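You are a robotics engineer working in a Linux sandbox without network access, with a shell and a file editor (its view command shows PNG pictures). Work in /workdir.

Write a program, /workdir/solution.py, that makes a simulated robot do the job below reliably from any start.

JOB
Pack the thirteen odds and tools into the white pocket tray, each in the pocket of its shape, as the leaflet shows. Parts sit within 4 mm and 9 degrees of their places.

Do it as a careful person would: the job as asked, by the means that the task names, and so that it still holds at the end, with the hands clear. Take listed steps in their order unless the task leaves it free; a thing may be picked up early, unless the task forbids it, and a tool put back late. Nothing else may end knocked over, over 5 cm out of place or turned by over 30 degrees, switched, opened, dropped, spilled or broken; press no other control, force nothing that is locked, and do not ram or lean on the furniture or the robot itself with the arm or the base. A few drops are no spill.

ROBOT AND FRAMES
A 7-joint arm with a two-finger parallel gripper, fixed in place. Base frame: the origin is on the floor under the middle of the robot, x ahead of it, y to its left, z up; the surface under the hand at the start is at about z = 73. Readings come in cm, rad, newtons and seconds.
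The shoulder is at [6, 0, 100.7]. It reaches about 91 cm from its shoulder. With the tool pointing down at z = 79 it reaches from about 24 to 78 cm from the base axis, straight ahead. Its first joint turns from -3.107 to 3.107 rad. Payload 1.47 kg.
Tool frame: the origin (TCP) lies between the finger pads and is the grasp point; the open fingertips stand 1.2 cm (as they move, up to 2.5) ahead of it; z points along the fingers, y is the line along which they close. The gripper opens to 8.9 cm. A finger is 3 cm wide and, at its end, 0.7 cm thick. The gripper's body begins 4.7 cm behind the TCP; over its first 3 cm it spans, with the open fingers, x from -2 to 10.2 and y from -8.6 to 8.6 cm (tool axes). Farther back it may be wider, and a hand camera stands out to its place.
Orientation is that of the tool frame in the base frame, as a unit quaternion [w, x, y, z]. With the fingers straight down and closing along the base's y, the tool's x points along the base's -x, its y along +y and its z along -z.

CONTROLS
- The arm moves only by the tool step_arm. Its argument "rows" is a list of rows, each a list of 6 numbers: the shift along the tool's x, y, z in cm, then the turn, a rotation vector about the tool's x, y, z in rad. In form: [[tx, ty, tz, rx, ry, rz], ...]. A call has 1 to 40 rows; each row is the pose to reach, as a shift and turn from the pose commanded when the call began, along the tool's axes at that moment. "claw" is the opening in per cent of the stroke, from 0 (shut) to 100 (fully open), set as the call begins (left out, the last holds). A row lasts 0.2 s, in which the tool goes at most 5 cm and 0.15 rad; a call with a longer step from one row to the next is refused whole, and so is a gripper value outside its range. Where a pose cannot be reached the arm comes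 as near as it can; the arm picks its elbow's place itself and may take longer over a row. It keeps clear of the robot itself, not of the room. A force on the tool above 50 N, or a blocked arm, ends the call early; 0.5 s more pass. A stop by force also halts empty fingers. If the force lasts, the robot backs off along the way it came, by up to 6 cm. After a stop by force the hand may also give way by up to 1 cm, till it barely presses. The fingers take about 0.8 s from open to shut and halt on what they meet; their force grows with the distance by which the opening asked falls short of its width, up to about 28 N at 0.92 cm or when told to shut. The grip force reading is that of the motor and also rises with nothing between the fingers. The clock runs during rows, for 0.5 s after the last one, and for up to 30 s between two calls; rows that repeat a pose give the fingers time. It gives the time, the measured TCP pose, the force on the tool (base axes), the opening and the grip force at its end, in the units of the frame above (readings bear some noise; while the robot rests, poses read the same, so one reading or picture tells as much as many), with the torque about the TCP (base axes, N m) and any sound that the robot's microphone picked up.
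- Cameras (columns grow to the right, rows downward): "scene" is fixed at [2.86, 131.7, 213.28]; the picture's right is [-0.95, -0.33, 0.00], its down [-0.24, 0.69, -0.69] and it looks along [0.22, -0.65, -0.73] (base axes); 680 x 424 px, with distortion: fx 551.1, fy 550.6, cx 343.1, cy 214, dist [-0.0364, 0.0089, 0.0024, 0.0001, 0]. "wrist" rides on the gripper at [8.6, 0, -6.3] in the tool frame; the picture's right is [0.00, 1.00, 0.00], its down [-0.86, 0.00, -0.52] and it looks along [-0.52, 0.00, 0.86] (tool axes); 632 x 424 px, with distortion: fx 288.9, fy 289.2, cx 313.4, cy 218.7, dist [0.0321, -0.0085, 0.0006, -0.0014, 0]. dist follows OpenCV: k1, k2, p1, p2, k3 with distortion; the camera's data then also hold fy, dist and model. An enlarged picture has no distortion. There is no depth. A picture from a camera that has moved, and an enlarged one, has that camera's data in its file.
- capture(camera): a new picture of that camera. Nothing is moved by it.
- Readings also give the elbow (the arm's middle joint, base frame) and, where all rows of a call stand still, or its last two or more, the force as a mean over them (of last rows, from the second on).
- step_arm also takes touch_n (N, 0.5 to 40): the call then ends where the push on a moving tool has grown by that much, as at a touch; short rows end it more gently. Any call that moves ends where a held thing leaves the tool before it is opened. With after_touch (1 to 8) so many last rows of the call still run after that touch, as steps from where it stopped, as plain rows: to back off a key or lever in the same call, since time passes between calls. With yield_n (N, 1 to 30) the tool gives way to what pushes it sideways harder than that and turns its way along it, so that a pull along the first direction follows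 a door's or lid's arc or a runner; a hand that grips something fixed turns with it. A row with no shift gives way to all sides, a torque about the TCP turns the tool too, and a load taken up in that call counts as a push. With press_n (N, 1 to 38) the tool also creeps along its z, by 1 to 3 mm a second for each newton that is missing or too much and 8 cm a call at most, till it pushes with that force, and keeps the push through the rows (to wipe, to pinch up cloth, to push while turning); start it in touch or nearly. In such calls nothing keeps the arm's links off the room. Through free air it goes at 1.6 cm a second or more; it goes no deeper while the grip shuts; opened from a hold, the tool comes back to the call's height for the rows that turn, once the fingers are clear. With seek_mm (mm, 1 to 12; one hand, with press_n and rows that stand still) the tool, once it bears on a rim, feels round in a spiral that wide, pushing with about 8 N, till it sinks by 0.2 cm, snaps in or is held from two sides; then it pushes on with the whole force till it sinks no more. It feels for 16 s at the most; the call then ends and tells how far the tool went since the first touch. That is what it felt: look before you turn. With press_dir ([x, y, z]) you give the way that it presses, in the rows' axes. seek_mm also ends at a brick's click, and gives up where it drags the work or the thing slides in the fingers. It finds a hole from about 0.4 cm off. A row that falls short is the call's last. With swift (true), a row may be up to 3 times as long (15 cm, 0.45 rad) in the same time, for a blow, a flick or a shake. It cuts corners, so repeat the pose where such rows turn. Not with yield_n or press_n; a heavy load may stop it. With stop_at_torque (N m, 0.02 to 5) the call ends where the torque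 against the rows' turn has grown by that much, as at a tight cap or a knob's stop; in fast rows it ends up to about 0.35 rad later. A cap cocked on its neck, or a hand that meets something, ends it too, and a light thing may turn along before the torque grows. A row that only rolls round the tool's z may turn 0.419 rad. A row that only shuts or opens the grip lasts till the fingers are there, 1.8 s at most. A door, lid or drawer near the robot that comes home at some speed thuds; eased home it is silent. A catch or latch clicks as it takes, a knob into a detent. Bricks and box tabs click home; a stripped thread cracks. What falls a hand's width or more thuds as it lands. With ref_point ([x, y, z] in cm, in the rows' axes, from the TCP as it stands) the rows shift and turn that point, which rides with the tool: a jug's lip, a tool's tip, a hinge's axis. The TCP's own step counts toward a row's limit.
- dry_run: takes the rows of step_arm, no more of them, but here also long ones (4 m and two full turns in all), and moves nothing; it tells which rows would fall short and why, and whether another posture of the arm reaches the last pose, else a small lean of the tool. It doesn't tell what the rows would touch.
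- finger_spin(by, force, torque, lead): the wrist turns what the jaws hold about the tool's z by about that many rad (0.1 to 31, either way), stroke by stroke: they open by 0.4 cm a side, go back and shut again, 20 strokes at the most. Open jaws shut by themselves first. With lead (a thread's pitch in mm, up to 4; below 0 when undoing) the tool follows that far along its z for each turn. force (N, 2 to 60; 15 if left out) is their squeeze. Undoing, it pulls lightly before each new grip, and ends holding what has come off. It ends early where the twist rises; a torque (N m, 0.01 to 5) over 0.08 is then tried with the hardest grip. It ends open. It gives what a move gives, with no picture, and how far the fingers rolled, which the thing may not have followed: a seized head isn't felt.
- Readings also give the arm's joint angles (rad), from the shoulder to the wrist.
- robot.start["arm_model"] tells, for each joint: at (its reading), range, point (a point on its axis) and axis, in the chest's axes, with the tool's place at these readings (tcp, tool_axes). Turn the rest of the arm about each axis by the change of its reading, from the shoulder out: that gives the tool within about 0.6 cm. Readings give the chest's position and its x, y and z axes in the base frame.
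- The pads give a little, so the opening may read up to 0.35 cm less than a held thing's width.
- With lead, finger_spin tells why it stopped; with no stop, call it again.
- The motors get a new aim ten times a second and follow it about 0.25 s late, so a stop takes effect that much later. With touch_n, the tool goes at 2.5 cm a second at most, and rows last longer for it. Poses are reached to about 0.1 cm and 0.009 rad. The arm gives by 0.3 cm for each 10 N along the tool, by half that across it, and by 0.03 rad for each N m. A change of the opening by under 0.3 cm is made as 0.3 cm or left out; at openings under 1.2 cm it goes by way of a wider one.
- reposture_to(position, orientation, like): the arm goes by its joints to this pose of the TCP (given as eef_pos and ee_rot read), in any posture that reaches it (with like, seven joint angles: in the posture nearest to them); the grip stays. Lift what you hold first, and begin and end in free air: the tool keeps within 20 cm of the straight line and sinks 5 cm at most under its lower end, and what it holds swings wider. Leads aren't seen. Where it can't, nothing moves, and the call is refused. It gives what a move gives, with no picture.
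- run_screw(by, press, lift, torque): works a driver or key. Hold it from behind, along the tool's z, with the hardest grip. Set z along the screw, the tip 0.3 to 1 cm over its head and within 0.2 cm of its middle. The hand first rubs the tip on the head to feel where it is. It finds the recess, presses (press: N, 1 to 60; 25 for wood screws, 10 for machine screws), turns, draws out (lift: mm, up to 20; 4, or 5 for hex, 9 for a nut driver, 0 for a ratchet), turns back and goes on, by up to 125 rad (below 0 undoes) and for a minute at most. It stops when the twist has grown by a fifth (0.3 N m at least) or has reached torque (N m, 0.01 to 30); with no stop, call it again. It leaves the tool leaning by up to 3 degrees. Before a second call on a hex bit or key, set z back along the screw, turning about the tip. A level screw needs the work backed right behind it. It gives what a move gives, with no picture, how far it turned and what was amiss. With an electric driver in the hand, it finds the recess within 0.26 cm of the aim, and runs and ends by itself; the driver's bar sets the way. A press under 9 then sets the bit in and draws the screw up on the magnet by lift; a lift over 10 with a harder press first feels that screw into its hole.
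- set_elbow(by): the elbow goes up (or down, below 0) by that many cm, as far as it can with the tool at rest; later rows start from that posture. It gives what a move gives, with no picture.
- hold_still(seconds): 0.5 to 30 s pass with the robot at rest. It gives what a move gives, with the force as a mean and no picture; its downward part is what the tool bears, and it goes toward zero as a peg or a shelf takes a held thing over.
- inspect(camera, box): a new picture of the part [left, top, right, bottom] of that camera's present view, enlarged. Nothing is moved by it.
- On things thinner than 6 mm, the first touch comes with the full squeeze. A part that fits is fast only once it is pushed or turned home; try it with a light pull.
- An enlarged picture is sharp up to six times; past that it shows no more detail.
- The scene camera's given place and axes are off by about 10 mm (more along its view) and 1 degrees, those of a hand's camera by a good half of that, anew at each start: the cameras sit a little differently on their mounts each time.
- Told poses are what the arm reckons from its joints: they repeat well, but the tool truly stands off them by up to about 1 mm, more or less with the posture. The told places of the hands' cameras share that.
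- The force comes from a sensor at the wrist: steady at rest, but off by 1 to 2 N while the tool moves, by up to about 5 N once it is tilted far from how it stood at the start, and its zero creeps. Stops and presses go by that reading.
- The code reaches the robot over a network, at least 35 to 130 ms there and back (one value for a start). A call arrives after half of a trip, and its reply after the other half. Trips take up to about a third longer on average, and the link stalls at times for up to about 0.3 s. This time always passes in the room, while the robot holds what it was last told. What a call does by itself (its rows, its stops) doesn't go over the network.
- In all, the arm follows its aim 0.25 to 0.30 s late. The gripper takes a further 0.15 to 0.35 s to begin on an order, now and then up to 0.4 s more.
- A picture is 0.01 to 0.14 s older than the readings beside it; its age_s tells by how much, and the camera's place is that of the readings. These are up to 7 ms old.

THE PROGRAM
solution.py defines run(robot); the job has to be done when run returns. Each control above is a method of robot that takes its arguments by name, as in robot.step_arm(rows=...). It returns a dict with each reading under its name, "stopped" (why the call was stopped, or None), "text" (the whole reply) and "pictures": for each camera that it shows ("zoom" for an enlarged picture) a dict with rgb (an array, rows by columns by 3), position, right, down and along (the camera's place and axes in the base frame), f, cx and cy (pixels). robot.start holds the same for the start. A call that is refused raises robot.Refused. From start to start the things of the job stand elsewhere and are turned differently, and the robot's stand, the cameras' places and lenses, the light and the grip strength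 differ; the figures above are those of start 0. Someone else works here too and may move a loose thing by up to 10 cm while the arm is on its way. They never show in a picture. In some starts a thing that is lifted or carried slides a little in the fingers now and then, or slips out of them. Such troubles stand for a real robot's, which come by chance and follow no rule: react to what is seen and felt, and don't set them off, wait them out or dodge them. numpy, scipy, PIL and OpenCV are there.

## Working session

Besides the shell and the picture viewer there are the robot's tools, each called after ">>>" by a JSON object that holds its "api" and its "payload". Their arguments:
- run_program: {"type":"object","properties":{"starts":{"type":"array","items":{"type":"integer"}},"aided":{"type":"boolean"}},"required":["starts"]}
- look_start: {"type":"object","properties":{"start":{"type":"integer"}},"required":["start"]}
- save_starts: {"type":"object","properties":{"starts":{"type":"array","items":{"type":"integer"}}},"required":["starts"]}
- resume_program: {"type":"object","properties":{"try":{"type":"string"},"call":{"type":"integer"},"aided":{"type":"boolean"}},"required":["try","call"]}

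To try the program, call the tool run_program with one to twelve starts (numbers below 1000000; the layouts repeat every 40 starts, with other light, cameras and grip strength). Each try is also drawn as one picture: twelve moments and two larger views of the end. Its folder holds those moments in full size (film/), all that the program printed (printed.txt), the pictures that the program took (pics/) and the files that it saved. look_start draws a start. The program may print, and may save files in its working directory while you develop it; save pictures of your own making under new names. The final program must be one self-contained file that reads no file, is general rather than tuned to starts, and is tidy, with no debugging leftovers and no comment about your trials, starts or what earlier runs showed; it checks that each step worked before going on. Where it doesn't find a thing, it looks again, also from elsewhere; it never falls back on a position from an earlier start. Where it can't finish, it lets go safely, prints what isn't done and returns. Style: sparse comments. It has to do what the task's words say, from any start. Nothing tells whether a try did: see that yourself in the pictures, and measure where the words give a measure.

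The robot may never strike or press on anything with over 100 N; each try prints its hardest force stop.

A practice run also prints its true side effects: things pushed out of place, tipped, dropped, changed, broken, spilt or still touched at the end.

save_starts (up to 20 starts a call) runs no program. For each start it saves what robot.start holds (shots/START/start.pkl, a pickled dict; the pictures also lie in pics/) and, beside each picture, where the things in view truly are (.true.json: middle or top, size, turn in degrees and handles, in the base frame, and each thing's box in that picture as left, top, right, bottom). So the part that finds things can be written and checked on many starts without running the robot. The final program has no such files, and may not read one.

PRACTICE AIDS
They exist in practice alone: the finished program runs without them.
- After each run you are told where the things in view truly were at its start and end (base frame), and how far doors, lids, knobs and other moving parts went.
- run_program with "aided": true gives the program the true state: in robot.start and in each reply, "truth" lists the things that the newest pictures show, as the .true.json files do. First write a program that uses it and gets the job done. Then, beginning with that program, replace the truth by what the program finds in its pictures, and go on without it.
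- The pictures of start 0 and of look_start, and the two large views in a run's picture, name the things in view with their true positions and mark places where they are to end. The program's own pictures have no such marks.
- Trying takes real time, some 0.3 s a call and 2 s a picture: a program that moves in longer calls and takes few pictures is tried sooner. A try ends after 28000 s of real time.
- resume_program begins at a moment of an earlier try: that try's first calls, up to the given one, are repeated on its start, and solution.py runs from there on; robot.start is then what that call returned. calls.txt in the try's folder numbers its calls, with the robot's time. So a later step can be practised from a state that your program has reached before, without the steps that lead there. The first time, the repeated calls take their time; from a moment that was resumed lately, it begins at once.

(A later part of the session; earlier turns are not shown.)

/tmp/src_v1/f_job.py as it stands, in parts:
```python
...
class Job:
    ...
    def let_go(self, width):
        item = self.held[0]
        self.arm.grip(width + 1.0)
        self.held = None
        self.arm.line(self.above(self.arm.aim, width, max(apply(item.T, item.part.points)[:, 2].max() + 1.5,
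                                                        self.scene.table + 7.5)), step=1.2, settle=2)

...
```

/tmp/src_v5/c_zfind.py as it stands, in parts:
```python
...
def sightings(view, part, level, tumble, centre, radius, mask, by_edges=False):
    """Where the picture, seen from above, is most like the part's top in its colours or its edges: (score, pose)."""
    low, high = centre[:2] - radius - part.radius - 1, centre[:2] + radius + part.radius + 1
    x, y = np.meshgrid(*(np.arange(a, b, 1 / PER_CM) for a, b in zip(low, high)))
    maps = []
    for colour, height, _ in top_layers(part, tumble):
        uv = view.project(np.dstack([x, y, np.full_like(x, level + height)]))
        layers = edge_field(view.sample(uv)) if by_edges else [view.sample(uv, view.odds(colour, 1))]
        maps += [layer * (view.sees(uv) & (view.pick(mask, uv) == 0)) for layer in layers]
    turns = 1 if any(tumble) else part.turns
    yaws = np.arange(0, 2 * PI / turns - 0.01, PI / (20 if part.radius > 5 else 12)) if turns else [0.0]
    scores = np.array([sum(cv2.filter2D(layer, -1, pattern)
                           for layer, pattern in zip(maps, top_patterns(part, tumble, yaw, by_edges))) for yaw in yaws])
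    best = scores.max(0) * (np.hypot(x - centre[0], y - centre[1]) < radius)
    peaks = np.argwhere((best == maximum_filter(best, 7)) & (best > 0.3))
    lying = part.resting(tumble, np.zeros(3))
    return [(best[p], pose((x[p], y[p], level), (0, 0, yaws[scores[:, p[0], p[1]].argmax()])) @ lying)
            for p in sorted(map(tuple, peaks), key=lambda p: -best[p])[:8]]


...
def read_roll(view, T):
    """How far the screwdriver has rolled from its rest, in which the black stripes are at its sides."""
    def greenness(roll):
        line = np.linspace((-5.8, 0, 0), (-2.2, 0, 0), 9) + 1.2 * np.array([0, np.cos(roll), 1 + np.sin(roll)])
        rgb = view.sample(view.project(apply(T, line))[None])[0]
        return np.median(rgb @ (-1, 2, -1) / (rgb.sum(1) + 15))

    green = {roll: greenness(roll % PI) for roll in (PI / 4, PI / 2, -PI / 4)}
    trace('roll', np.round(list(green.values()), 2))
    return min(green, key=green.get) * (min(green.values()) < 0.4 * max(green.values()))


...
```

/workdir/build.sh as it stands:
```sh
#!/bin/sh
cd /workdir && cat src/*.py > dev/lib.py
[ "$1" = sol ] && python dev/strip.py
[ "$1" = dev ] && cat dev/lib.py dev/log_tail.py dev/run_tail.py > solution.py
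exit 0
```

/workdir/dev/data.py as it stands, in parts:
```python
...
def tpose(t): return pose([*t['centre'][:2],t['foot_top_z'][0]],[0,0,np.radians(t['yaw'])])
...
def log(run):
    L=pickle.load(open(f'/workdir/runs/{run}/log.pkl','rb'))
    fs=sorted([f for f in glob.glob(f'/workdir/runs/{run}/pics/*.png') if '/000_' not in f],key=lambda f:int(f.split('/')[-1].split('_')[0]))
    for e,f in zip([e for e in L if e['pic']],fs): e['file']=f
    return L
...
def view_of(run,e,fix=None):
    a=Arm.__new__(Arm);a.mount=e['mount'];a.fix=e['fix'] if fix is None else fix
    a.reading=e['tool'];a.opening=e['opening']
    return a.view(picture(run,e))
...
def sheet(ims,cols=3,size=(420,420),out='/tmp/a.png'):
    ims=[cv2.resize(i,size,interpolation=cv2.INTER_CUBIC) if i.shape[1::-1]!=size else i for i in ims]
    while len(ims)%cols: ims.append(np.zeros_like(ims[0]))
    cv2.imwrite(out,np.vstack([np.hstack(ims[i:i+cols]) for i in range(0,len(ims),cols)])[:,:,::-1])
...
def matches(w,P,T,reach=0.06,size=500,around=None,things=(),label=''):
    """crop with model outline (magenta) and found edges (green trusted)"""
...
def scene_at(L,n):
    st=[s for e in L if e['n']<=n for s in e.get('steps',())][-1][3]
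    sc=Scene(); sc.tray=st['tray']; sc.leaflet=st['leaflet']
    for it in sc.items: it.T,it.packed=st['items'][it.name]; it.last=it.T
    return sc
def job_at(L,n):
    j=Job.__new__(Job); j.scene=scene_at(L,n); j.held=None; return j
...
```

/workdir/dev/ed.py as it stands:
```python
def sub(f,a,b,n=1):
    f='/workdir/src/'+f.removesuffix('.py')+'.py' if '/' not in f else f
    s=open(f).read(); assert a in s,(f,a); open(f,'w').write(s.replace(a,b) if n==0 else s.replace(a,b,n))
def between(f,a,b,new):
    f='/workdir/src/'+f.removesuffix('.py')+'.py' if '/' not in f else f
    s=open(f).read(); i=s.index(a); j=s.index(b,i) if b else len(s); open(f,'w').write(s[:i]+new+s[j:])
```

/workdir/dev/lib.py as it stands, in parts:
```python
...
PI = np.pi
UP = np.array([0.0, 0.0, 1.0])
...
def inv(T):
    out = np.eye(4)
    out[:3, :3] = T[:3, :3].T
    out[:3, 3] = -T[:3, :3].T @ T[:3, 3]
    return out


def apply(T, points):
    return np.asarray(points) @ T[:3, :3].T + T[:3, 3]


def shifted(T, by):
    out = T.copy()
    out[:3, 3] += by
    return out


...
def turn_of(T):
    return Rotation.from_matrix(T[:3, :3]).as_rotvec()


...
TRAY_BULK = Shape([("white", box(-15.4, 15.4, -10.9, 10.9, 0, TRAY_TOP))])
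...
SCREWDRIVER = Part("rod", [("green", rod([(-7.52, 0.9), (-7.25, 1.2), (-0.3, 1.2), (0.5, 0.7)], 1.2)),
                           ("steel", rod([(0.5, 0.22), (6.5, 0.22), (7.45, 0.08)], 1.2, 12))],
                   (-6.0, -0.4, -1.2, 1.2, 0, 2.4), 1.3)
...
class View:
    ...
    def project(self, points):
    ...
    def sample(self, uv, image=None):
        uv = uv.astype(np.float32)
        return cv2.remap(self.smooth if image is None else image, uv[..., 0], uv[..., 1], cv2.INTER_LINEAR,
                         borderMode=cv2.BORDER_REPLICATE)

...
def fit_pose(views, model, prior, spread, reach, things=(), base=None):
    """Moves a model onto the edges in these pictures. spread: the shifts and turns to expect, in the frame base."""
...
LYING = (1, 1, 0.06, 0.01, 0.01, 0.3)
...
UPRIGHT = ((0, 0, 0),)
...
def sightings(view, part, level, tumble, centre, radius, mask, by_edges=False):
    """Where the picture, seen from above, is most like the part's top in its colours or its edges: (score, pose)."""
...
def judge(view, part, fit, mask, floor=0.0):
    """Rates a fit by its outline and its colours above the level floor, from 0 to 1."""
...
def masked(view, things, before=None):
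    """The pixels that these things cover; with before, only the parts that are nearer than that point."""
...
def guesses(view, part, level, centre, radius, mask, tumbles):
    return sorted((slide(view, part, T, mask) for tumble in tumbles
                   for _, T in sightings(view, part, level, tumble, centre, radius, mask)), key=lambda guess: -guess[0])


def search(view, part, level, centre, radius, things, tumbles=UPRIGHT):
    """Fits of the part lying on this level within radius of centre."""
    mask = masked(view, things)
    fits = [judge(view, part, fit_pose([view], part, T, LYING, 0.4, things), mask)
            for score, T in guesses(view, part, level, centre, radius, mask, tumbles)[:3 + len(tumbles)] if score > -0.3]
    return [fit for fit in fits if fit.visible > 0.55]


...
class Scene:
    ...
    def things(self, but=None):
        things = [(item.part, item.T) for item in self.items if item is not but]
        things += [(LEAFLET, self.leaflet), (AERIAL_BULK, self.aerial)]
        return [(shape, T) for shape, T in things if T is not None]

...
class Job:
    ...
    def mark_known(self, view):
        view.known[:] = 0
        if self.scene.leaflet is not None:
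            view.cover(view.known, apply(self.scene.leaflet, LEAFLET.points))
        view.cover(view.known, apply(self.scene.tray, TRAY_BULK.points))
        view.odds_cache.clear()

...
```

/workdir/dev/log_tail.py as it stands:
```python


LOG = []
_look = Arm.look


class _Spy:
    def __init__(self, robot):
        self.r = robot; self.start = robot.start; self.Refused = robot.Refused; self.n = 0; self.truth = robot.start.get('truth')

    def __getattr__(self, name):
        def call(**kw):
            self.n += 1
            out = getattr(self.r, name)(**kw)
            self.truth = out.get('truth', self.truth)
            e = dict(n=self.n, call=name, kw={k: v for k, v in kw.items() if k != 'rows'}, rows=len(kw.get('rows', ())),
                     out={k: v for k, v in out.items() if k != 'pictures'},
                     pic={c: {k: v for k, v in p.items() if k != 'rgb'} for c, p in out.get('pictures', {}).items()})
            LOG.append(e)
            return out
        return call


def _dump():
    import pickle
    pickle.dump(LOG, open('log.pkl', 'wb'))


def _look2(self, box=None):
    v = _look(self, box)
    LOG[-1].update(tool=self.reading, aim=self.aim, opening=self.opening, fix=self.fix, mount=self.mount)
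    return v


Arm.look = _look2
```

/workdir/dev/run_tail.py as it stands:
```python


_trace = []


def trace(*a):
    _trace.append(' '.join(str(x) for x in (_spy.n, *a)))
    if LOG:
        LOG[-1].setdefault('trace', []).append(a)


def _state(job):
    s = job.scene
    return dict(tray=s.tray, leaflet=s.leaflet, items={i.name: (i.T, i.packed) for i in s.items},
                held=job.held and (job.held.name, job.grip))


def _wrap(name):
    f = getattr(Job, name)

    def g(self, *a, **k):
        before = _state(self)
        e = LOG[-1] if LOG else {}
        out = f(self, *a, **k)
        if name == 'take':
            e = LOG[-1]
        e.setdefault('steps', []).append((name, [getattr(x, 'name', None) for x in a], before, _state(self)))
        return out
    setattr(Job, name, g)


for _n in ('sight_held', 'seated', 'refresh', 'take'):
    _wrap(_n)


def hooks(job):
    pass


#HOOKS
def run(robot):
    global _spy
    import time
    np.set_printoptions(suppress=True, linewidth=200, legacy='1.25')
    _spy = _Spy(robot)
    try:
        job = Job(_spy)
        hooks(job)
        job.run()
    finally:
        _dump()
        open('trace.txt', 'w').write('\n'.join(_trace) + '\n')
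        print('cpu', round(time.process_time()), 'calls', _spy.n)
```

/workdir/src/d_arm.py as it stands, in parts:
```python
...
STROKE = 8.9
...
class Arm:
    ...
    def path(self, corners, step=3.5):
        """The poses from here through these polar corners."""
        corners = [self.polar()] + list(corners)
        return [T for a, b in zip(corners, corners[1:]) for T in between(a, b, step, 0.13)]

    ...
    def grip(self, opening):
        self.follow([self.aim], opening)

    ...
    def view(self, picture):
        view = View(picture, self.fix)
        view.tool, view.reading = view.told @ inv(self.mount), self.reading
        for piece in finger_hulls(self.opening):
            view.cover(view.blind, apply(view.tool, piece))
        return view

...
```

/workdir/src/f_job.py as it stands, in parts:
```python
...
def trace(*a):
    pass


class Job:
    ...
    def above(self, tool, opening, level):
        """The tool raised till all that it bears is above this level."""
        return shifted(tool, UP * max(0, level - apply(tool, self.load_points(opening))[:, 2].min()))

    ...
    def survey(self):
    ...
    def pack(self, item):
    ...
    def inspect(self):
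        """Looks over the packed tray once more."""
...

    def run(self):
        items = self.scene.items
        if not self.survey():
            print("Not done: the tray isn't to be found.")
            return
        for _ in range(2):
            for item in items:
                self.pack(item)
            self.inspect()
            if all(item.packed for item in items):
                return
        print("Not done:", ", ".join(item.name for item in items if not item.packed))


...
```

View /tmp/a.png

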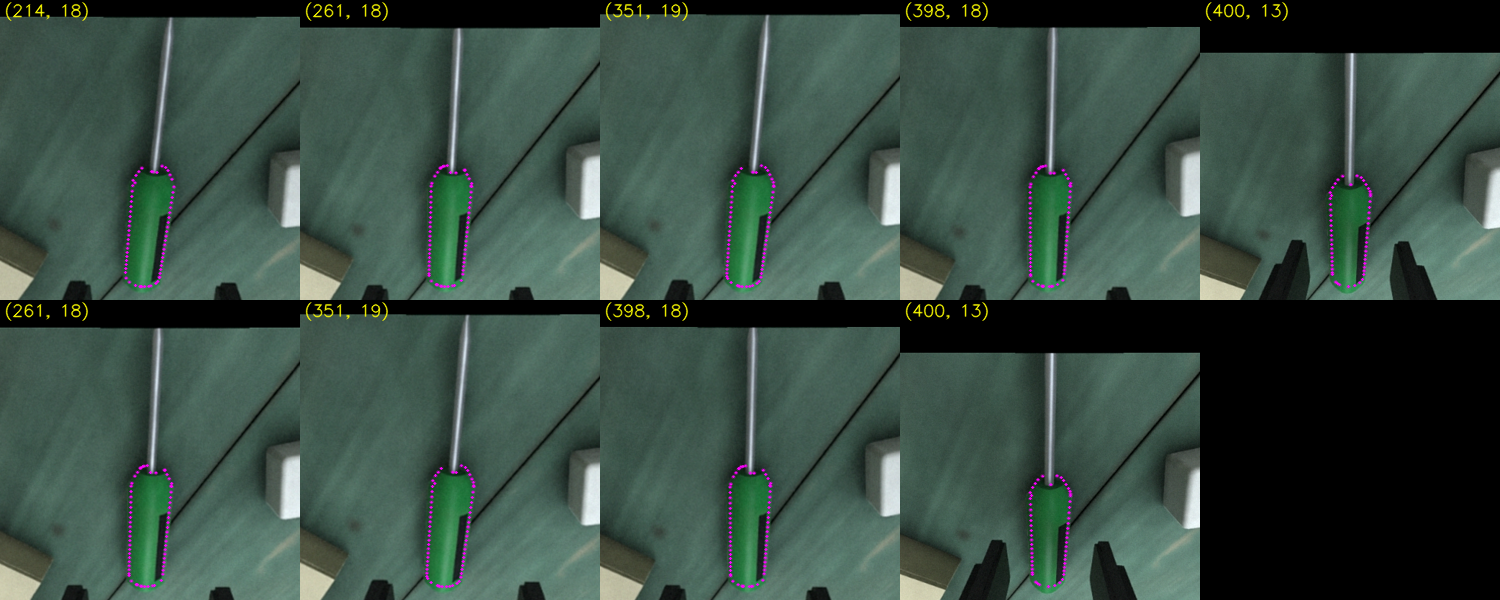

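```bash
cd /workdir; cat > /tmp/t.py <<'E'
import sys; sys.path.insert(0,'/workdir/dev')
from data import *
run='023_start19'
L=log(run); ims=[]
P=SCREWDRIVER
for e in L:
    if 118<e['n']<402 and 'tool' in e and (e['n']<170 or e['n'] in (214,261,351,398,400)):
        t=[t for t in e['out'].get('truth') or () if 'screwdriver' in t['name']]
        if t:
            w=view_of(run,e); T=tpose(t[0]); d=np.linalg.norm(w.eye-T[:3,3]); sc=scene_at(L,e['n']); j=job_at(L,e['n']); j.mark_known(w)
            th=sc.things(sc.items[0])+[(TRAY_BULK,sc.tray)]; mask=masked(w,th)
            f=judge(w,P,fit_pose([w],P,T,LYING,0.4,th),mask)
            S=sightings(w,P,sc.table,(0,0,0),T[:3,3],15,mask)
            G=guesses(w,P,sc.table,T[:3,3],15,mask,UPRIGHT)
            fs=search(w,P,sc.table,T[:3,3],15,th)
            er=lambda X:(round(float(np.linalg.norm((X-T)[:2,3])),1),round(float(turn_of(inv(T)@X)[2]),2))
            print(e['n'],round(d),'true',round(f.rating,2),round(f.support,2),er(f.T),'| S',[(round(float(s),2),er(X)) for s,X in S[:2]],'G',[(round(float(s),2),er(X)) for s,X in G[:1]],'F',[(round(float(x.rating),2),er(x.T)) for x in fs[:1]])
            if len(ims)<6 and e['n']>200 or len(ims)<3: ims.append(matches(w,P,f.T,label=e['n']))
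sheet(ims,3,(500,500))
E
python /tmp/t.py
```

```text
124 35 true 0.76 0.78 (0.1, 0.0) | S [(2.72, (0.2, -0.07)), (1.72, (7.2, 3.07))] G [(2.07, (0.2, -0.07))] F [(0.23, (0.1, -0.08))]
127 34 true 0.66 0.78 (0.2, 0.01) | S [(2.18, (0.2, -0.07)), (1.49, (7.4, 3.07))] G [(1.69, (0.2, -0.07))] F [(0.14, (0.1, -0.11))]
130 34 true 0.36 0.63 (0.3, -0.03) | S [(2.23, (0.2, -0.07)), (1.52, (7.0, -3.05))] G [(1.63, (0.2, -0.07))] F [(0.11, (0.1, -0.1))]
133 46 true 0.55 0.61 (0.4, 0.02) | S [(2.29, (0.6, 0.09)), (1.64, (6.8, 3.07))] G [(1.63, (0.3, 0.09))] F [(0.1, (0.2, 0.15))]
136 41 true 0.48 0.53 (0.4, 0.02) | S [(2.03, (0.6, 0.09)), (1.59, (7.1, 3.07))] G [(1.44, (7.4, 3.07))] F [(0.19, (7.7, 3.12))]
139 49 true 0.06 0.46 (0.3, -0.19) | S [(0.66, (0.9, 0.09)), (0.56, (5.7, -2.9))] G [(0.3, (0.9, 0.09))] F []
142 47 true 0.48 0.5 (0.2, 0.03) | S [(2.47, (0.6, 0.09)), (1.43, (7.1, 3.07))] G [(1.67, (0.2, 0.09))] F [(0.1, (0.3, 0.18))]
145 38 true 0.54 0.64 (0.2, -0.02) | S [(2.1, (0.2, -0.07)), (1.56, (7.0, -3.05))] G [(1.65, (0.3, -0.07))] F [(0.17, (0.0, -0.1))]
148 41 true 0.69 0.8 (0.2, 0.01) | S [(2.15, (0.5, -0.07)), (1.61, (7.4, 3.07))] G [(1.8, (0.2, -0.07))] F [(0.17, (0.1, -0.1))]
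151 42 true 0.72 0.83 (0.3, -0.0) | S [(2.81, (0.5, -0.07)), (2.03, (7.2, 3.07))] G [(2.15, (0.3, -0.07))] F [(0.11, (0.5, 0.01))]
154 51 true 0.0 0.0 (0.0, 0.0) | S [(0.41, (13.7, -2.27)), (0.37, (12.8, -2.58))] G [(0.0, (12.8, -2.58))] F []
157 67 true 0.0 0.0 (0.0, 0.0) | S [] G [] F []
160 74 true 0.0 0.0 (0.0, 0.0) | S [] G [] F []
163 55 true 0.54 0.7 (0.6, 0.04) | S [(2.04, (0.6, 0.09)), (1.4, (5.9, 2.91))] G [(1.5, (0.1, 0.09))] F [(0.14, (0.3, 0.13))]
167 92 true 0.0 0.0 (0.0, 0.0) | S [] G [] F []
214 18 true 0.34 0.52 (0.5, 0.02) | S [(1.96, (0.5, -0.07)), (1.13, (7.0, -3.05))] G [(1.24, (0.2, -0.07))] F [(0.13, (0.1, -0.08))]
261 18 true 0.23 0.43 (0.3, -0.04) | S [(2.08, (0.5, -0.07)), (1.21, (7.0, -3.05))] G [(1.25, (0.1, -0.07))] F [(0.09, (0.1, -0.1))]
351 19 true 0.24 0.46 (0.4, -0.03) | S [(2.07, (0.5, -0.07)), (1.21, (7.0, -3.05))] G [(1.19, (0.2, -0.07))] F [(0.19, (0.1, -0.07))]
398 18 true 0.38 0.53 (0.5, 0.02) | S [(2.01, (0.5, -0.07)), (1.18, (7.0, -3.05))] G [(1.2, (0.2, -0.07))] F [(0.13, (0.0, -0.08))]
400 13 true 0.31 0.4 (0.4, 0.01) | S [(1.58, (0.5, -0.07)), (0.87, (7.4, 3.07))] G [(0.77, (0.4, -0.07))] F [(0.13, (0.0, -0.08))]
```

View /tmp/a.png

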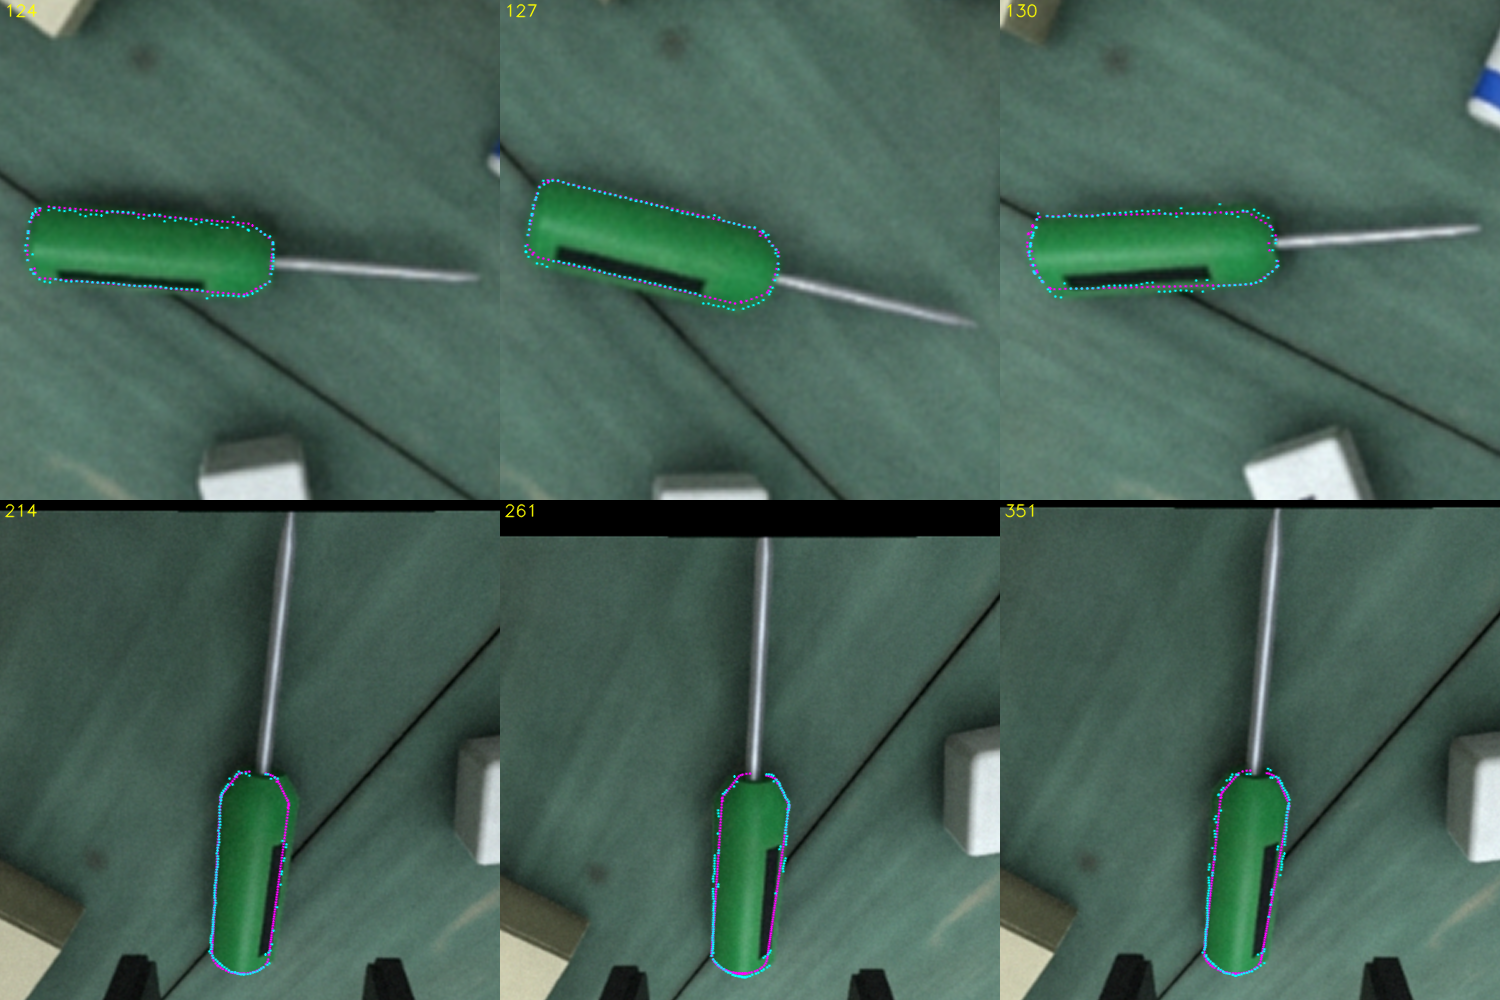

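```bash
cd /workdir; sed -n 100,176p src/a_geom.py
```

```text
class Shape:
    """A union of convex solids, each given as (colour, points)."""

    def __init__(self, solids):
        self.colours = np.array([COLOURS.index(c) for c, _ in solids])
        self.points = np.vstack([p for _, p in solids])
        planes, edges, triangles, self.first = [], [], [], []
        n_points = n_planes = 0
        for k, (_, points) in enumerate(solids):
            hull = ConvexHull(points)
            own, face = np.unique(np.round(hull.equations, 5) + 0.0, axis=0, return_inverse=True)
            face = face.ravel() + n_planes
            stout = np.sort(np.ptp(points, axis=0))[1] > 0.5  # thin shafts glint, so their edges mislead
            for t, (corners, beside) in enumerate(zip(hull.simplices + n_points, hull.neighbors)):
                triangles.append([*corners, face[t], k])
                edges += [[corners[(j + 1) % 3], corners[(j + 2) % 3], face[t], face[o], k]
                          for j, o in enumerate(beside) if stout and face[t] < face[o]]
            planes.append(own)
            self.first.append(n_planes)
            n_points += len(points)
            n_planes += len(own)
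        self.planes, self.edges, self.triangles = np.vstack(planes), np.array(edges), np.array(triangles)
        self.sharp = (self.planes[self.edges[:, 2], :3] * self.planes[self.edges[:, 3], :3]).sum(1) < 0.85
        self.low, self.high = self.points.min(0), self.points.max(0)
        self.middle = (self.low + self.high) / 2
        self.radius = np.linalg.norm(self.points - self.middle, axis=1).max()

    def distance(self, points):
        """A lower bound of each point's distance to the shape, below 0 inside."""
        height = points @ self.planes[:, :3].T + self.planes[:, 3]
        return np.maximum.reduceat(height, self.first, axis=1).min(1)

    def cast(self, origin, rays, grow=0.0):
        """Where each ray first meets the shape, in ray lengths (inf if nowhere), and which solid."""
        height = (self.planes[:, :3] @ origin + self.planes[:, 3] - grow).astype(np.float32)
        rate = (rays @ self.planes[:, :3].T).astype(np.float32)
        rate[rate == 0] = 1e-9
        t = -height / rate
        enter = np.maximum.reduceat(np.where(rate < 0, t, 0), self.first, axis=1)
        leave = np.minimum.reduceat(np.where(rate > 0, t, np.inf), self.first, axis=1)
        enter[enter >= leave] = np.inf
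        return enter.min(1), enter.argmin(1)

    def skin(self, count):
        """Evenly spread surface points, with their normals and solids."""
        a, b, c = (self.points[self.triangles[:, i]] for i in range(3))
        area = np.cumsum(np.linalg.norm(np.cross(b - a, c - a), axis=1))
        i = np.arange(count) + 0.5
        t = np.searchsorted(area, i / count * area[-1])
        u, v = np.sqrt(i * 0.7548776662 % 1)[:, None], (i * 0.5698402910 % 1)[:, None]
        points = a[t] * (1 - u) + u * (b[t] * (1 - v) + c[t] * v)
        normals = self.planes[self.triangles[t, 3], :3]
        free = self.distance(points + 0.004 * normals) > 0
        return points[free], normals[free], self.triangles[t[free], 4]

    def outline(self, eye, focal, count):
        """Visible points where the colour changes: place, direction across, colours behind and ahead."""
        facing = self.planes[:, :3] @ eye + self.planes[:, 3] > 0
        one, two = facing[self.edges[:, 2]], facing[self.edges[:, 3]]
        edges = self.edges[(one != two) | (one & self.sharp)]
        a, b = self.points[edges[:, 0]], self.points[edges[:, 1]]
        length = np.linalg.norm(unit(b - eye) - unit(a - eye), axis=1) * focal + 1e-9
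        end = np.cumsum(length)
        count = int(np.clip(end[-1] / 1.5, 8, count))
        s = (np.arange(count) + 0.5) / count * end[-1]
        k = np.searchsorted(end, s)
        along = (end[k] - s) / length[k]
        points = b[k] + (a[k] - b[k]) * along[:, None]
        rays = points - eye
        across = unit(np.cross(rays, b[k] - a[k]))
        aside = across * np.maximum(1.2 * np.linalg.norm(rays, axis=1, keepdims=True) / focal, 0.04)
        seen = self.cast(eye, rays, -0.004)[0] > 1
        t, solid = self.cast(eye, np.vstack([rays - aside, rays + aside]))
        solid = np.where(np.isfinite(t), solid, -1).reshape(2, -1)
        colour = np.append(self.colours, -1)[solid]
        keep = seen & (colour[0] != colour[1]) & (solid == edges[k, 4]).any(0)
        return points[keep], across[keep], colour[:, keep]
```

```bash
cd /workdir; cat dev/t_roll.py; cat > /tmp/t.py <<'E'
import sys; sys.path.insert(0,'/workdir/dev')
from data import *
import os
P=SCREWDRIVER
def prof(view,T):
    out=[]
    for a in np.radians(np.arange(20,161,10)):
        line = np.linspace((-5.8, 0, 0), (-2.2, 0, 0), 9) + 1.2 * np.array([0, np.cos(a), 1 + np.sin(a)])
        rgb = view.sample(view.project(apply(T, line))[None])[0]
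        out.append(np.median(rgb @ (-1, 2, -1) / (rgb.sum(1) + 15)))
    return np.array(out)
for run in sorted(os.listdir('runs')):
    if not os.path.exists(f'runs/{run}/log.pkl') or int(run[:3])<13: continue
    L=log(run); k=0
    for e in L:
        st=[s for s in e.get('steps',()) if s[0]=='refresh' and 'screwdriver' in s[1]]
        t=[t for t in e['out'].get('truth') or () if 'screwdriver' in t['name']]
        if st and t and 'tool' in e and e['call']=='capture':
            T=st[-1][3]['items']['screwdriver'][0]
            if T is None: continue
            w=view_of(run,e)
            if np.linalg.norm(w.eye-T[:3,3])<15.5: continue
            k+=1
            if k>1 and not t[0].get('tilt'): continue
            p=prof(w,T); print(run[:3],run[9:].ljust(2),str(e['n']).rjust(4),str(t[0].get('tilt')).rjust(3),' '.join(f'{int(round(10*x/p.max())):2d}' for x in p))
E
python /tmp/t.py
```

```text
import sys,os; sys.path.insert(0,'/workdir/dev')
from data import *
for pat in sys.argv[1:]:
 for r in sorted(map(os.path.basename,glob.glob(f'/workdir/runs/{pat}*'))):
  L=pickle.load(open(f'/workdir/runs/{r}/log.pkl','rb'))
  for nm in ('screwdriver','marker'):
    seq=[];low=None
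    for e in L:
        for t in e.get('trace',()):
            if t[0]=='move': cur=t[1]
            if t[0]=='in hand' and cur==nm: seq.append('G')
            if t[0]=='lowered' and cur==nm: seq.append(f'L({t[4]:.2f},{t[1]:.2f})')
        for t in e['out'].get('truth') or ():
            if nm in t['name'] and e['call']=='capture' and (not seq or seq[-1]!=t['tilt']): seq.append(t['tilt'])
    print(r,nm[:6],*seq)
013 15   31   0  7  9  9  8  8  7  7  7  7  7  8 10 10  9  7
013 2    31   0  7  9  8  7  6  6  6  7  7  7  8  9 10  9  7
013 5    31   0  6  8  9  8  8  7  7  7  7  7  8 10 10 10  8
013 6    31   0  7  8  9  8  8  7  7  7  8  8  8  9 10  9  8
014 0    34   0  6  7  9  8  8  7  6  6  7  7  8 10 10 10  8
014 16   31   0  6  8  9  8  8  8  8  8  8  9  9 10 10  9  7
014 17   31   0  7  8  9  9  8  8  8  8  8  9  9 10 10 10  8
014 21   31   0  7  9  9  9  8  7  7  7  7  8  9 10 10  9  7
014 23   31   0  7  9  9  8  7  6  6  7  7  7  8  9 10  9  7
014 26   31   0  6  8  8  8  6  5  5  6  6  6  7  9 10  9  8
014 7    31   0  7  8  9  8  7  7  7  7  8  8  9 10 10  9  7
016 17   31   0  6  8  9  9  8  8  8  8  8  9  9 10 10  9  7
016 21   31   0  5  7  8  8  7  7  7  7  6  7  7  9 10 10  8
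016 21   52 135  8  4  0  0  6  9  7  7  8 10  9  8  7  6  7
016 21   55 135  3  1  0  1  8 10  9  8  9 10  9  9  8  8  7
016 21   76 135  4  4  4  0  4  9 10  9  9  9 10 10 10  9  8
016 21   78 135  0  2  3  1  0  8 10 10 10 10 10  9  9  9  8
016 21   90  90  6  8  9 10  8  7  1  0  0  7  9 10 10  9 10
016 3    31   0  8  9  9  7  6  6  7  7  8  8  9 10 10  8  6
016 3    52  90  7  6  7  9 10  8  4  0  0  5  8  9 10 10 10
017 17   31   0  6  8  9  9  8  8  8  8  8  9  9  9 10  9  8
017 17   52  90  0  0  3  6  9 10 10 10  8  8  7  6  5  5  6
017 17   58  90 10 10 10  8  6  4  0  0  4  8  9  8  5  3  4
017 17   65  90  0  1  4  7  9 10 10 10  8  8  7  6  5  5  5
017 17   81  90  0  0  3  7  9 10 10 10  9  8  7  6  5  5  6
017 17   87  90  9 10 10  8  6  4  0  0  1  7  8  9  9  8  8
017 17   94  90  9 10 10  9  7  6  0  0  1  7  9  9  9  8  9
017 21   31   0  5  7  8  8  7  7  6  6  6  6  7  9 10 10  8
017 21   49  45  5  2  0  4  8 10  9  9  8  9  9  9  9  9  8
017 21   51  45  5  2  0  1  7  9 10  9  9  9  9  9  9  9  8
017 21   83  46  9  4  0  0  7 10  9  8  8  8  8  6  4  3  4
017 21   86  46  3  4  2  0  3  9 10  9  7  8  8  8  8  8  8
017 9    31   0  7  8  9  7  6  5  5  6  6  7  7  9 10  9  7
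019 16   30   0  6  8  9  8  8  8  8  8  8  8  9 10 10  9  8
019 2    30   0  7  8  8  7  6  6  6  7  7  7  8  9 10  9  7
019 28   30   0  6  7  8  8  8  8  7  7  8  8  9  9 10  9  8
020 28   30   0  6  7  8  8  8  8  7  7  8  8  8  9 10  9  8
021 28   30   0  5  7  8  8  8  8  7  8  8  8  9  9 10 10  8
022 28   30   0  6  7  9  8  8  8  8  8  8  8  9 10 10  9  8
022 28   98  45  7  9  9  9 10 10 10  9  7  9 10  7  2  4  7
022 28  114  45  6  7  8  8  9  9 10 10  9 10  9  6  1  3  6
022 28  116  45  6  7  7  7  8  9  9  9 10 10  8  2  1  3  6
022 28  166  45  9  9  9 10 10 10  9  7  9  9  3  3  8  8  7
022 28  218  90  7  8 10 10 10  8  2  0  2  6  7  9 10  9  8
022 28  316 135  8  9 10 10 10  9  7  6  9 10  9  7  2  2  4
022 28  318 135  7  9 10 10 10  9  7  7  9 10  9  3  1  2  4
022 28  332 180  5  7  9 10 10 10  9  9  8  9  9  9  9  8  7
022 28  334 180  6  7  9  9 10 10  9  9  9  9 10  9  8  7  5
022 28  348 135  4  2  1  5  9 10 10  9 10 10 10 10  9  9  8
022 28  350 135  3  2  1  2  8  9  9  9 10  9 10  9  8  9  8
022 28  364 135  5  3  1  5  9 10  9  9  9 10 10 10 10  9  8
022 28  366 135  3  1  1  3  8  9  9  9 10 10  8  8  9  8  7
022 28  377 135  4  2  1  5  9 10  9  9  9 10 10  9  9  9  7
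022 28  379 135  4  2  1  2  8 10 10 10 10 10  9  9  8  8  7
022 28  390 135  4  2  1  5  9 10  9  9 10 10 10 10  9  9  8
022 28  392 135  3  2  1  2  8 10 10  9 10 10  9  8  8  8  8
023 19   31   0  8  9  9  7  6  6  6  7  7  7  9 10 10  9  6
023 19   64  90  8  8  8  9 10  8  5  0  0  4  6  8  9  9  9
023 19   68  90  7  9 10 10  8  5  1  0  1  5  7  9  9  8  7
023 19   71  90  8  9 10  9  7  5  1  0  1  6  7  9  9  8  6
023 19   95  90  7  9 10 10  9  8  1  0  2  8  9  9  9  7  6
023 19   97  90  5  8 10 10 10  8  0  0  0  8  9 10  9  7  5
023 19  115  90  6  9 10 10  9  8  1  0  1  7  8  9  9  8  6
023 19  398 135 10 10 10 10 10  9  6  6  7  6  1  1  6  6  5
023 28   31   0  6  7  8  8  8  8  7  7  8  8  8  9 10  9  7
023 28   52  33  9  9  9  9  9  9  8  7  7  9 10  9  8  8  9
023 28   59  33  9  9  8  8  9  9  8  7  7  9 10  9  8  8  8
023 28  111  46  9  9  9  9  9  9  9  8  8  9 10  9  8  8  9
023 28  118  46  9  9  9  9  9  9  9  8  8 10 10  9  8  8  9
023 28  139  45  6  8  8  9 10 10 10  9  7  9 10  7  2  3  7
023 31   31   0  7  8  8  8  6  6  6  6  7  8  9 10 10  9  7
023 36   31   0  7  8  9  8  7  7  7  8  8  8  9 10 10  9  8
023 36   49  90  8 10 10  9  8  5  1  0  1  6  8  9  9  8  6
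023 36   52  90  8 10 10  9  8  5  0  0  1  6  8  9  9  8  6
023 36   64  45  4  1  0  6  9  9  7  8  9  9 10 10 10  9  7
023 36   67  45  4  1  1  6  9  8  7  7  9  9  9 10 10  9  7
```

```bash
cd /workdir; cat > /tmp/e.py <<'E'
import sys; sys.path.insert(0,'/workdir/dev')
from ed import *
sub('src/c_zfind.py','''    def greenness(roll):
        line = np.linspace((-5.8, 0, 0), (-2.2, 0, 0), 9) + 1.2 * np.array([0, np.cos(roll), 1 + np.sin(roll)])
''','''    def greenness(angle):
        line = np.linspace((-5.8, 0, 0), (-2.2, 0, 0), 9) + 1.2 * np.array([0, np.cos(angle), 1 + np.sin(angle)])
''')
sub('src/c_zfind.py','''    green = {roll: greenness(roll % PI) for roll in (PI / 4, PI / 2, -PI / 4)}
    trace('roll', np.round(list(green.values()), 2))
    return min(green, key=green.get) * (min(green.values()) < 0.4 * max(green.values()))
''','''    green = [greenness(angle) for angle in np.radians(np.arange(30, 151, 10))]
    trace('roll', np.round(green, 1))
    return np.repeat((PI / 4, PI / 2, -PI / 4), (4, 5, 4))[np.argmin(green)] * (min(green) < 0.33 * max(green))
''')
sub('src/c_zfind.py','PI / (20 if part.radius > 5 else 12)','PI / (40 if part.radius > 7 else 20 if part.radius > 5 else 12)')
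sub('src/f_job.py','''    def run(self):
        items = self.scene.items
        if not self.survey():
            print("Not done: the tray isn't to be found.")
            return
        for _ in range(2):
            for item in items:
                self.pack(item)
            self.inspect()
            if all(item.packed for item in items):
                return
        print("Not done:", ", ".join(item.name for item in items if not item.packed))
''','''    def let_go(self):
        """Sets down whatever the fingers hold, straight below them, and lifts the hand clear."""
        arm, item = self.arm, self.held
        if item:
            goal = self.above(shifted(arm.aim, -99 * UP), arm.opening, self.scene.table)
            arm.line(goal, step=0.3, touch_n=3)
            arm.grip(min(arm.opening + 1.2, STROKE))
            item.T, item.last, self.held = None, arm.tool @ self.grip, None
        arm.line(self.above(arm.aim, arm.opening, self.scene.table + 12), step=1.2)

    def attempt(self, step, *items):
        """Runs a step; if it breaks off, says why and leaves the hand empty and clear."""
        try:
            return step(*items)
        except (self.robot.Refused, ArithmeticError, LookupError, TypeError, ValueError) as error:
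            trace('BROKE', __import__('traceback').format_exc())
            print(f"Broke off: {step.__name__}", *(item.name for item in items), f"({error})")
            if self.scene.tray is not None:
                self.let_go()

    def run(self):
        items = self.scene.items
        if not (self.attempt(self.survey) or self.attempt(self.survey)):
            print("Not done: the tray isn't to be found.")
            return
        for _ in range(3):
            for item in items:
                self.attempt(self.pack, item)
            self.attempt(self.inspect)
            if all(item.packed for item in items):
                return
        print("Not done:", ", ".join(item.name for item in items if not item.packed))
''')
E
python /tmp/e.py; ./build.sh; cat > /tmp/t.py <<'E'
import sys; sys.path.insert(0,'/workdir/dev')
from data import *
run='023_start19'
L=log(run); ims=[]
P=SCREWDRIVER
for e in L:
    if 118<e['n']<402 and 'tool' in e and (e['n']<153 or e['n'] in (214,261,351,398,400)):
        t=[t for t in e['out'].get('truth') or () if 'screwdriver' in t['name']]
        if t:
            w=view_of(run,e); T=tpose(t[0]); d=np.linalg.norm(w.eye-T[:3,3]); sc=scene_at(L,e['n']); j=job_at(L,e['n']); j.mark_known(w)
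            th=sc.things(sc.items[0])+[(TRAY_BULK,sc.tray)]; mask=masked(w,th)
            fs=search(w,P,sc.table,T[:3,3],15,th)
            er=lambda X:(round(float(np.linalg.norm((X-T)[:2,3])),1),round(float(turn_of(inv(T)@X)[2]),2))
            print(e['n'],round(d),[(round(float(x.rating),2),round(x.support,2),er(x.T),round(float(read_roll(w,x.T)),2)) for x in fs[:1]])
E
python /tmp/t.py
```

```text
124 35 [(0.75, 0.8, (0.1, -0.0), -0.0)]
127 34 [(0.69, 0.79, (0.2, 0.01), -0.79)]
130 34 [(0.57, 0.68, (0.1, -0.02), -0.0)]
133 46 [(0.56, 0.61, (0.1, 0.02), -0.79)]
136 41 [(0.51, 0.56, (0.1, 0.02), -0.79)]
139 49 []
142 47 [(0.49, 0.52, (0.0, 0.03), -0.0)]
145 38 [(0.64, 0.72, (0.1, -0.01), -0.0)]
148 41 [(0.7, 0.8, (0.2, 0.01), -0.0)]
151 42 [(0.69, 0.8, (0.1, -0.01), -0.0)]
214 18 [(0.43, 0.55, (0.2, 0.01), -0.79)]
261 18 [(0.33, 0.52, (0.1, -0.03), -0.79)]
351 19 [(0.47, 0.61, (0.3, 0.01), -0.79)]
398 18 [(0.33, 0.54, (0.2, -0.03), -0.79)]
400 13 [(0.47, 0.55, (0.2, 0.01), -0.79)]
```

```bash
cd /workdir; ./build.sh dev; tail -5 solution.py; cat dev/judge.py
```

```text
        job.run()
    finally:
        _dump()
        open('trace.txt', 'w').write('\n'.join(_trace) + '\n')
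        print('cpu', round(time.process_time()), 'calls', _spy.n)
"""verdict per run from the last truth seen + trace summary (aided runs)"""
import sys,os; sys.path.insert(0,'/workdir/dev')
from data import *
def verdict(things):
    tray=tpose([t for t in things if 'tray' in t['name']][0]);bad=[];worst=0
    for name,P,x,y,turn in STEPS:
        seat=tray@pose((x,y,TRAY_TOP-P.depth),(0,0,turn));mid=apply(seat,P.middle)
        ts=[t for t in things if NAMES.get(t['name']) is P]
        if not ts: bad.append(name+' unseen');continue
        t=min(ts,key=lambda t:np.linalg.norm(t['centre']-mid));d=np.linalg.norm(t['centre']-mid)
        n=P.repeats or P.turns;a=abs(np.degrees(wrap(np.radians(t['yaw'])-heading(seat[:3,0]),2*PI/n))) if n else 0
        worst=max(worst,d)
        if d>.35 or a>8 or t['tilt']>5: bad.append(f'{name} {d:.1f}cm {a:.0f}deg tilt {t["tilt"]}')
    return bad or f'ALL IN ({worst:.2f})'
for pat in sys.argv[1:]:
  for r in sorted(map(os.path.basename,glob.glob(f'/workdir/runs/{pat}*' if '_' not in pat else f'/workdir/runs/{pat}')),key=lambda r:(r[:3],int(r.split('start')[1].split('_')[0]))):
    tr=open(f'/workdir/runs/{r}/trace.txt').read().split('\n')
    order=[]
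    for l in tr:
        w=l.split()
        if len(w)>2 and w[1]=='move':
            nm=' '.join(w[2:4]) if w[2] in('fuse','first','second') else w[2]
            if not order or order[-1]!=nm: order.append(nm)
    cnt=lambda k:sum(k in l for l in tr)
    L=pickle.load(open(f'/workdir/runs/{r}/log.pkl','rb'));th=[t for e in [e for e in L if e['call']=='capture'][-2:] for t in e['out'].get('truth') or ()]
    print(r,verdict(th) if any('tray' in t['name'] for t in th) else '-','order ok' if order==[s[0] for s in STEPS] else order,{k.strip():cnt(k) for k in('slipped',' slid ','lowered','askew','no room',' dry ','tray lost','reposture','down False',' short ') if cnt(k)},open(f'/workdir/runs/{r}/printed.txt').read().strip()[-200:].replace('\n',' | '))
```

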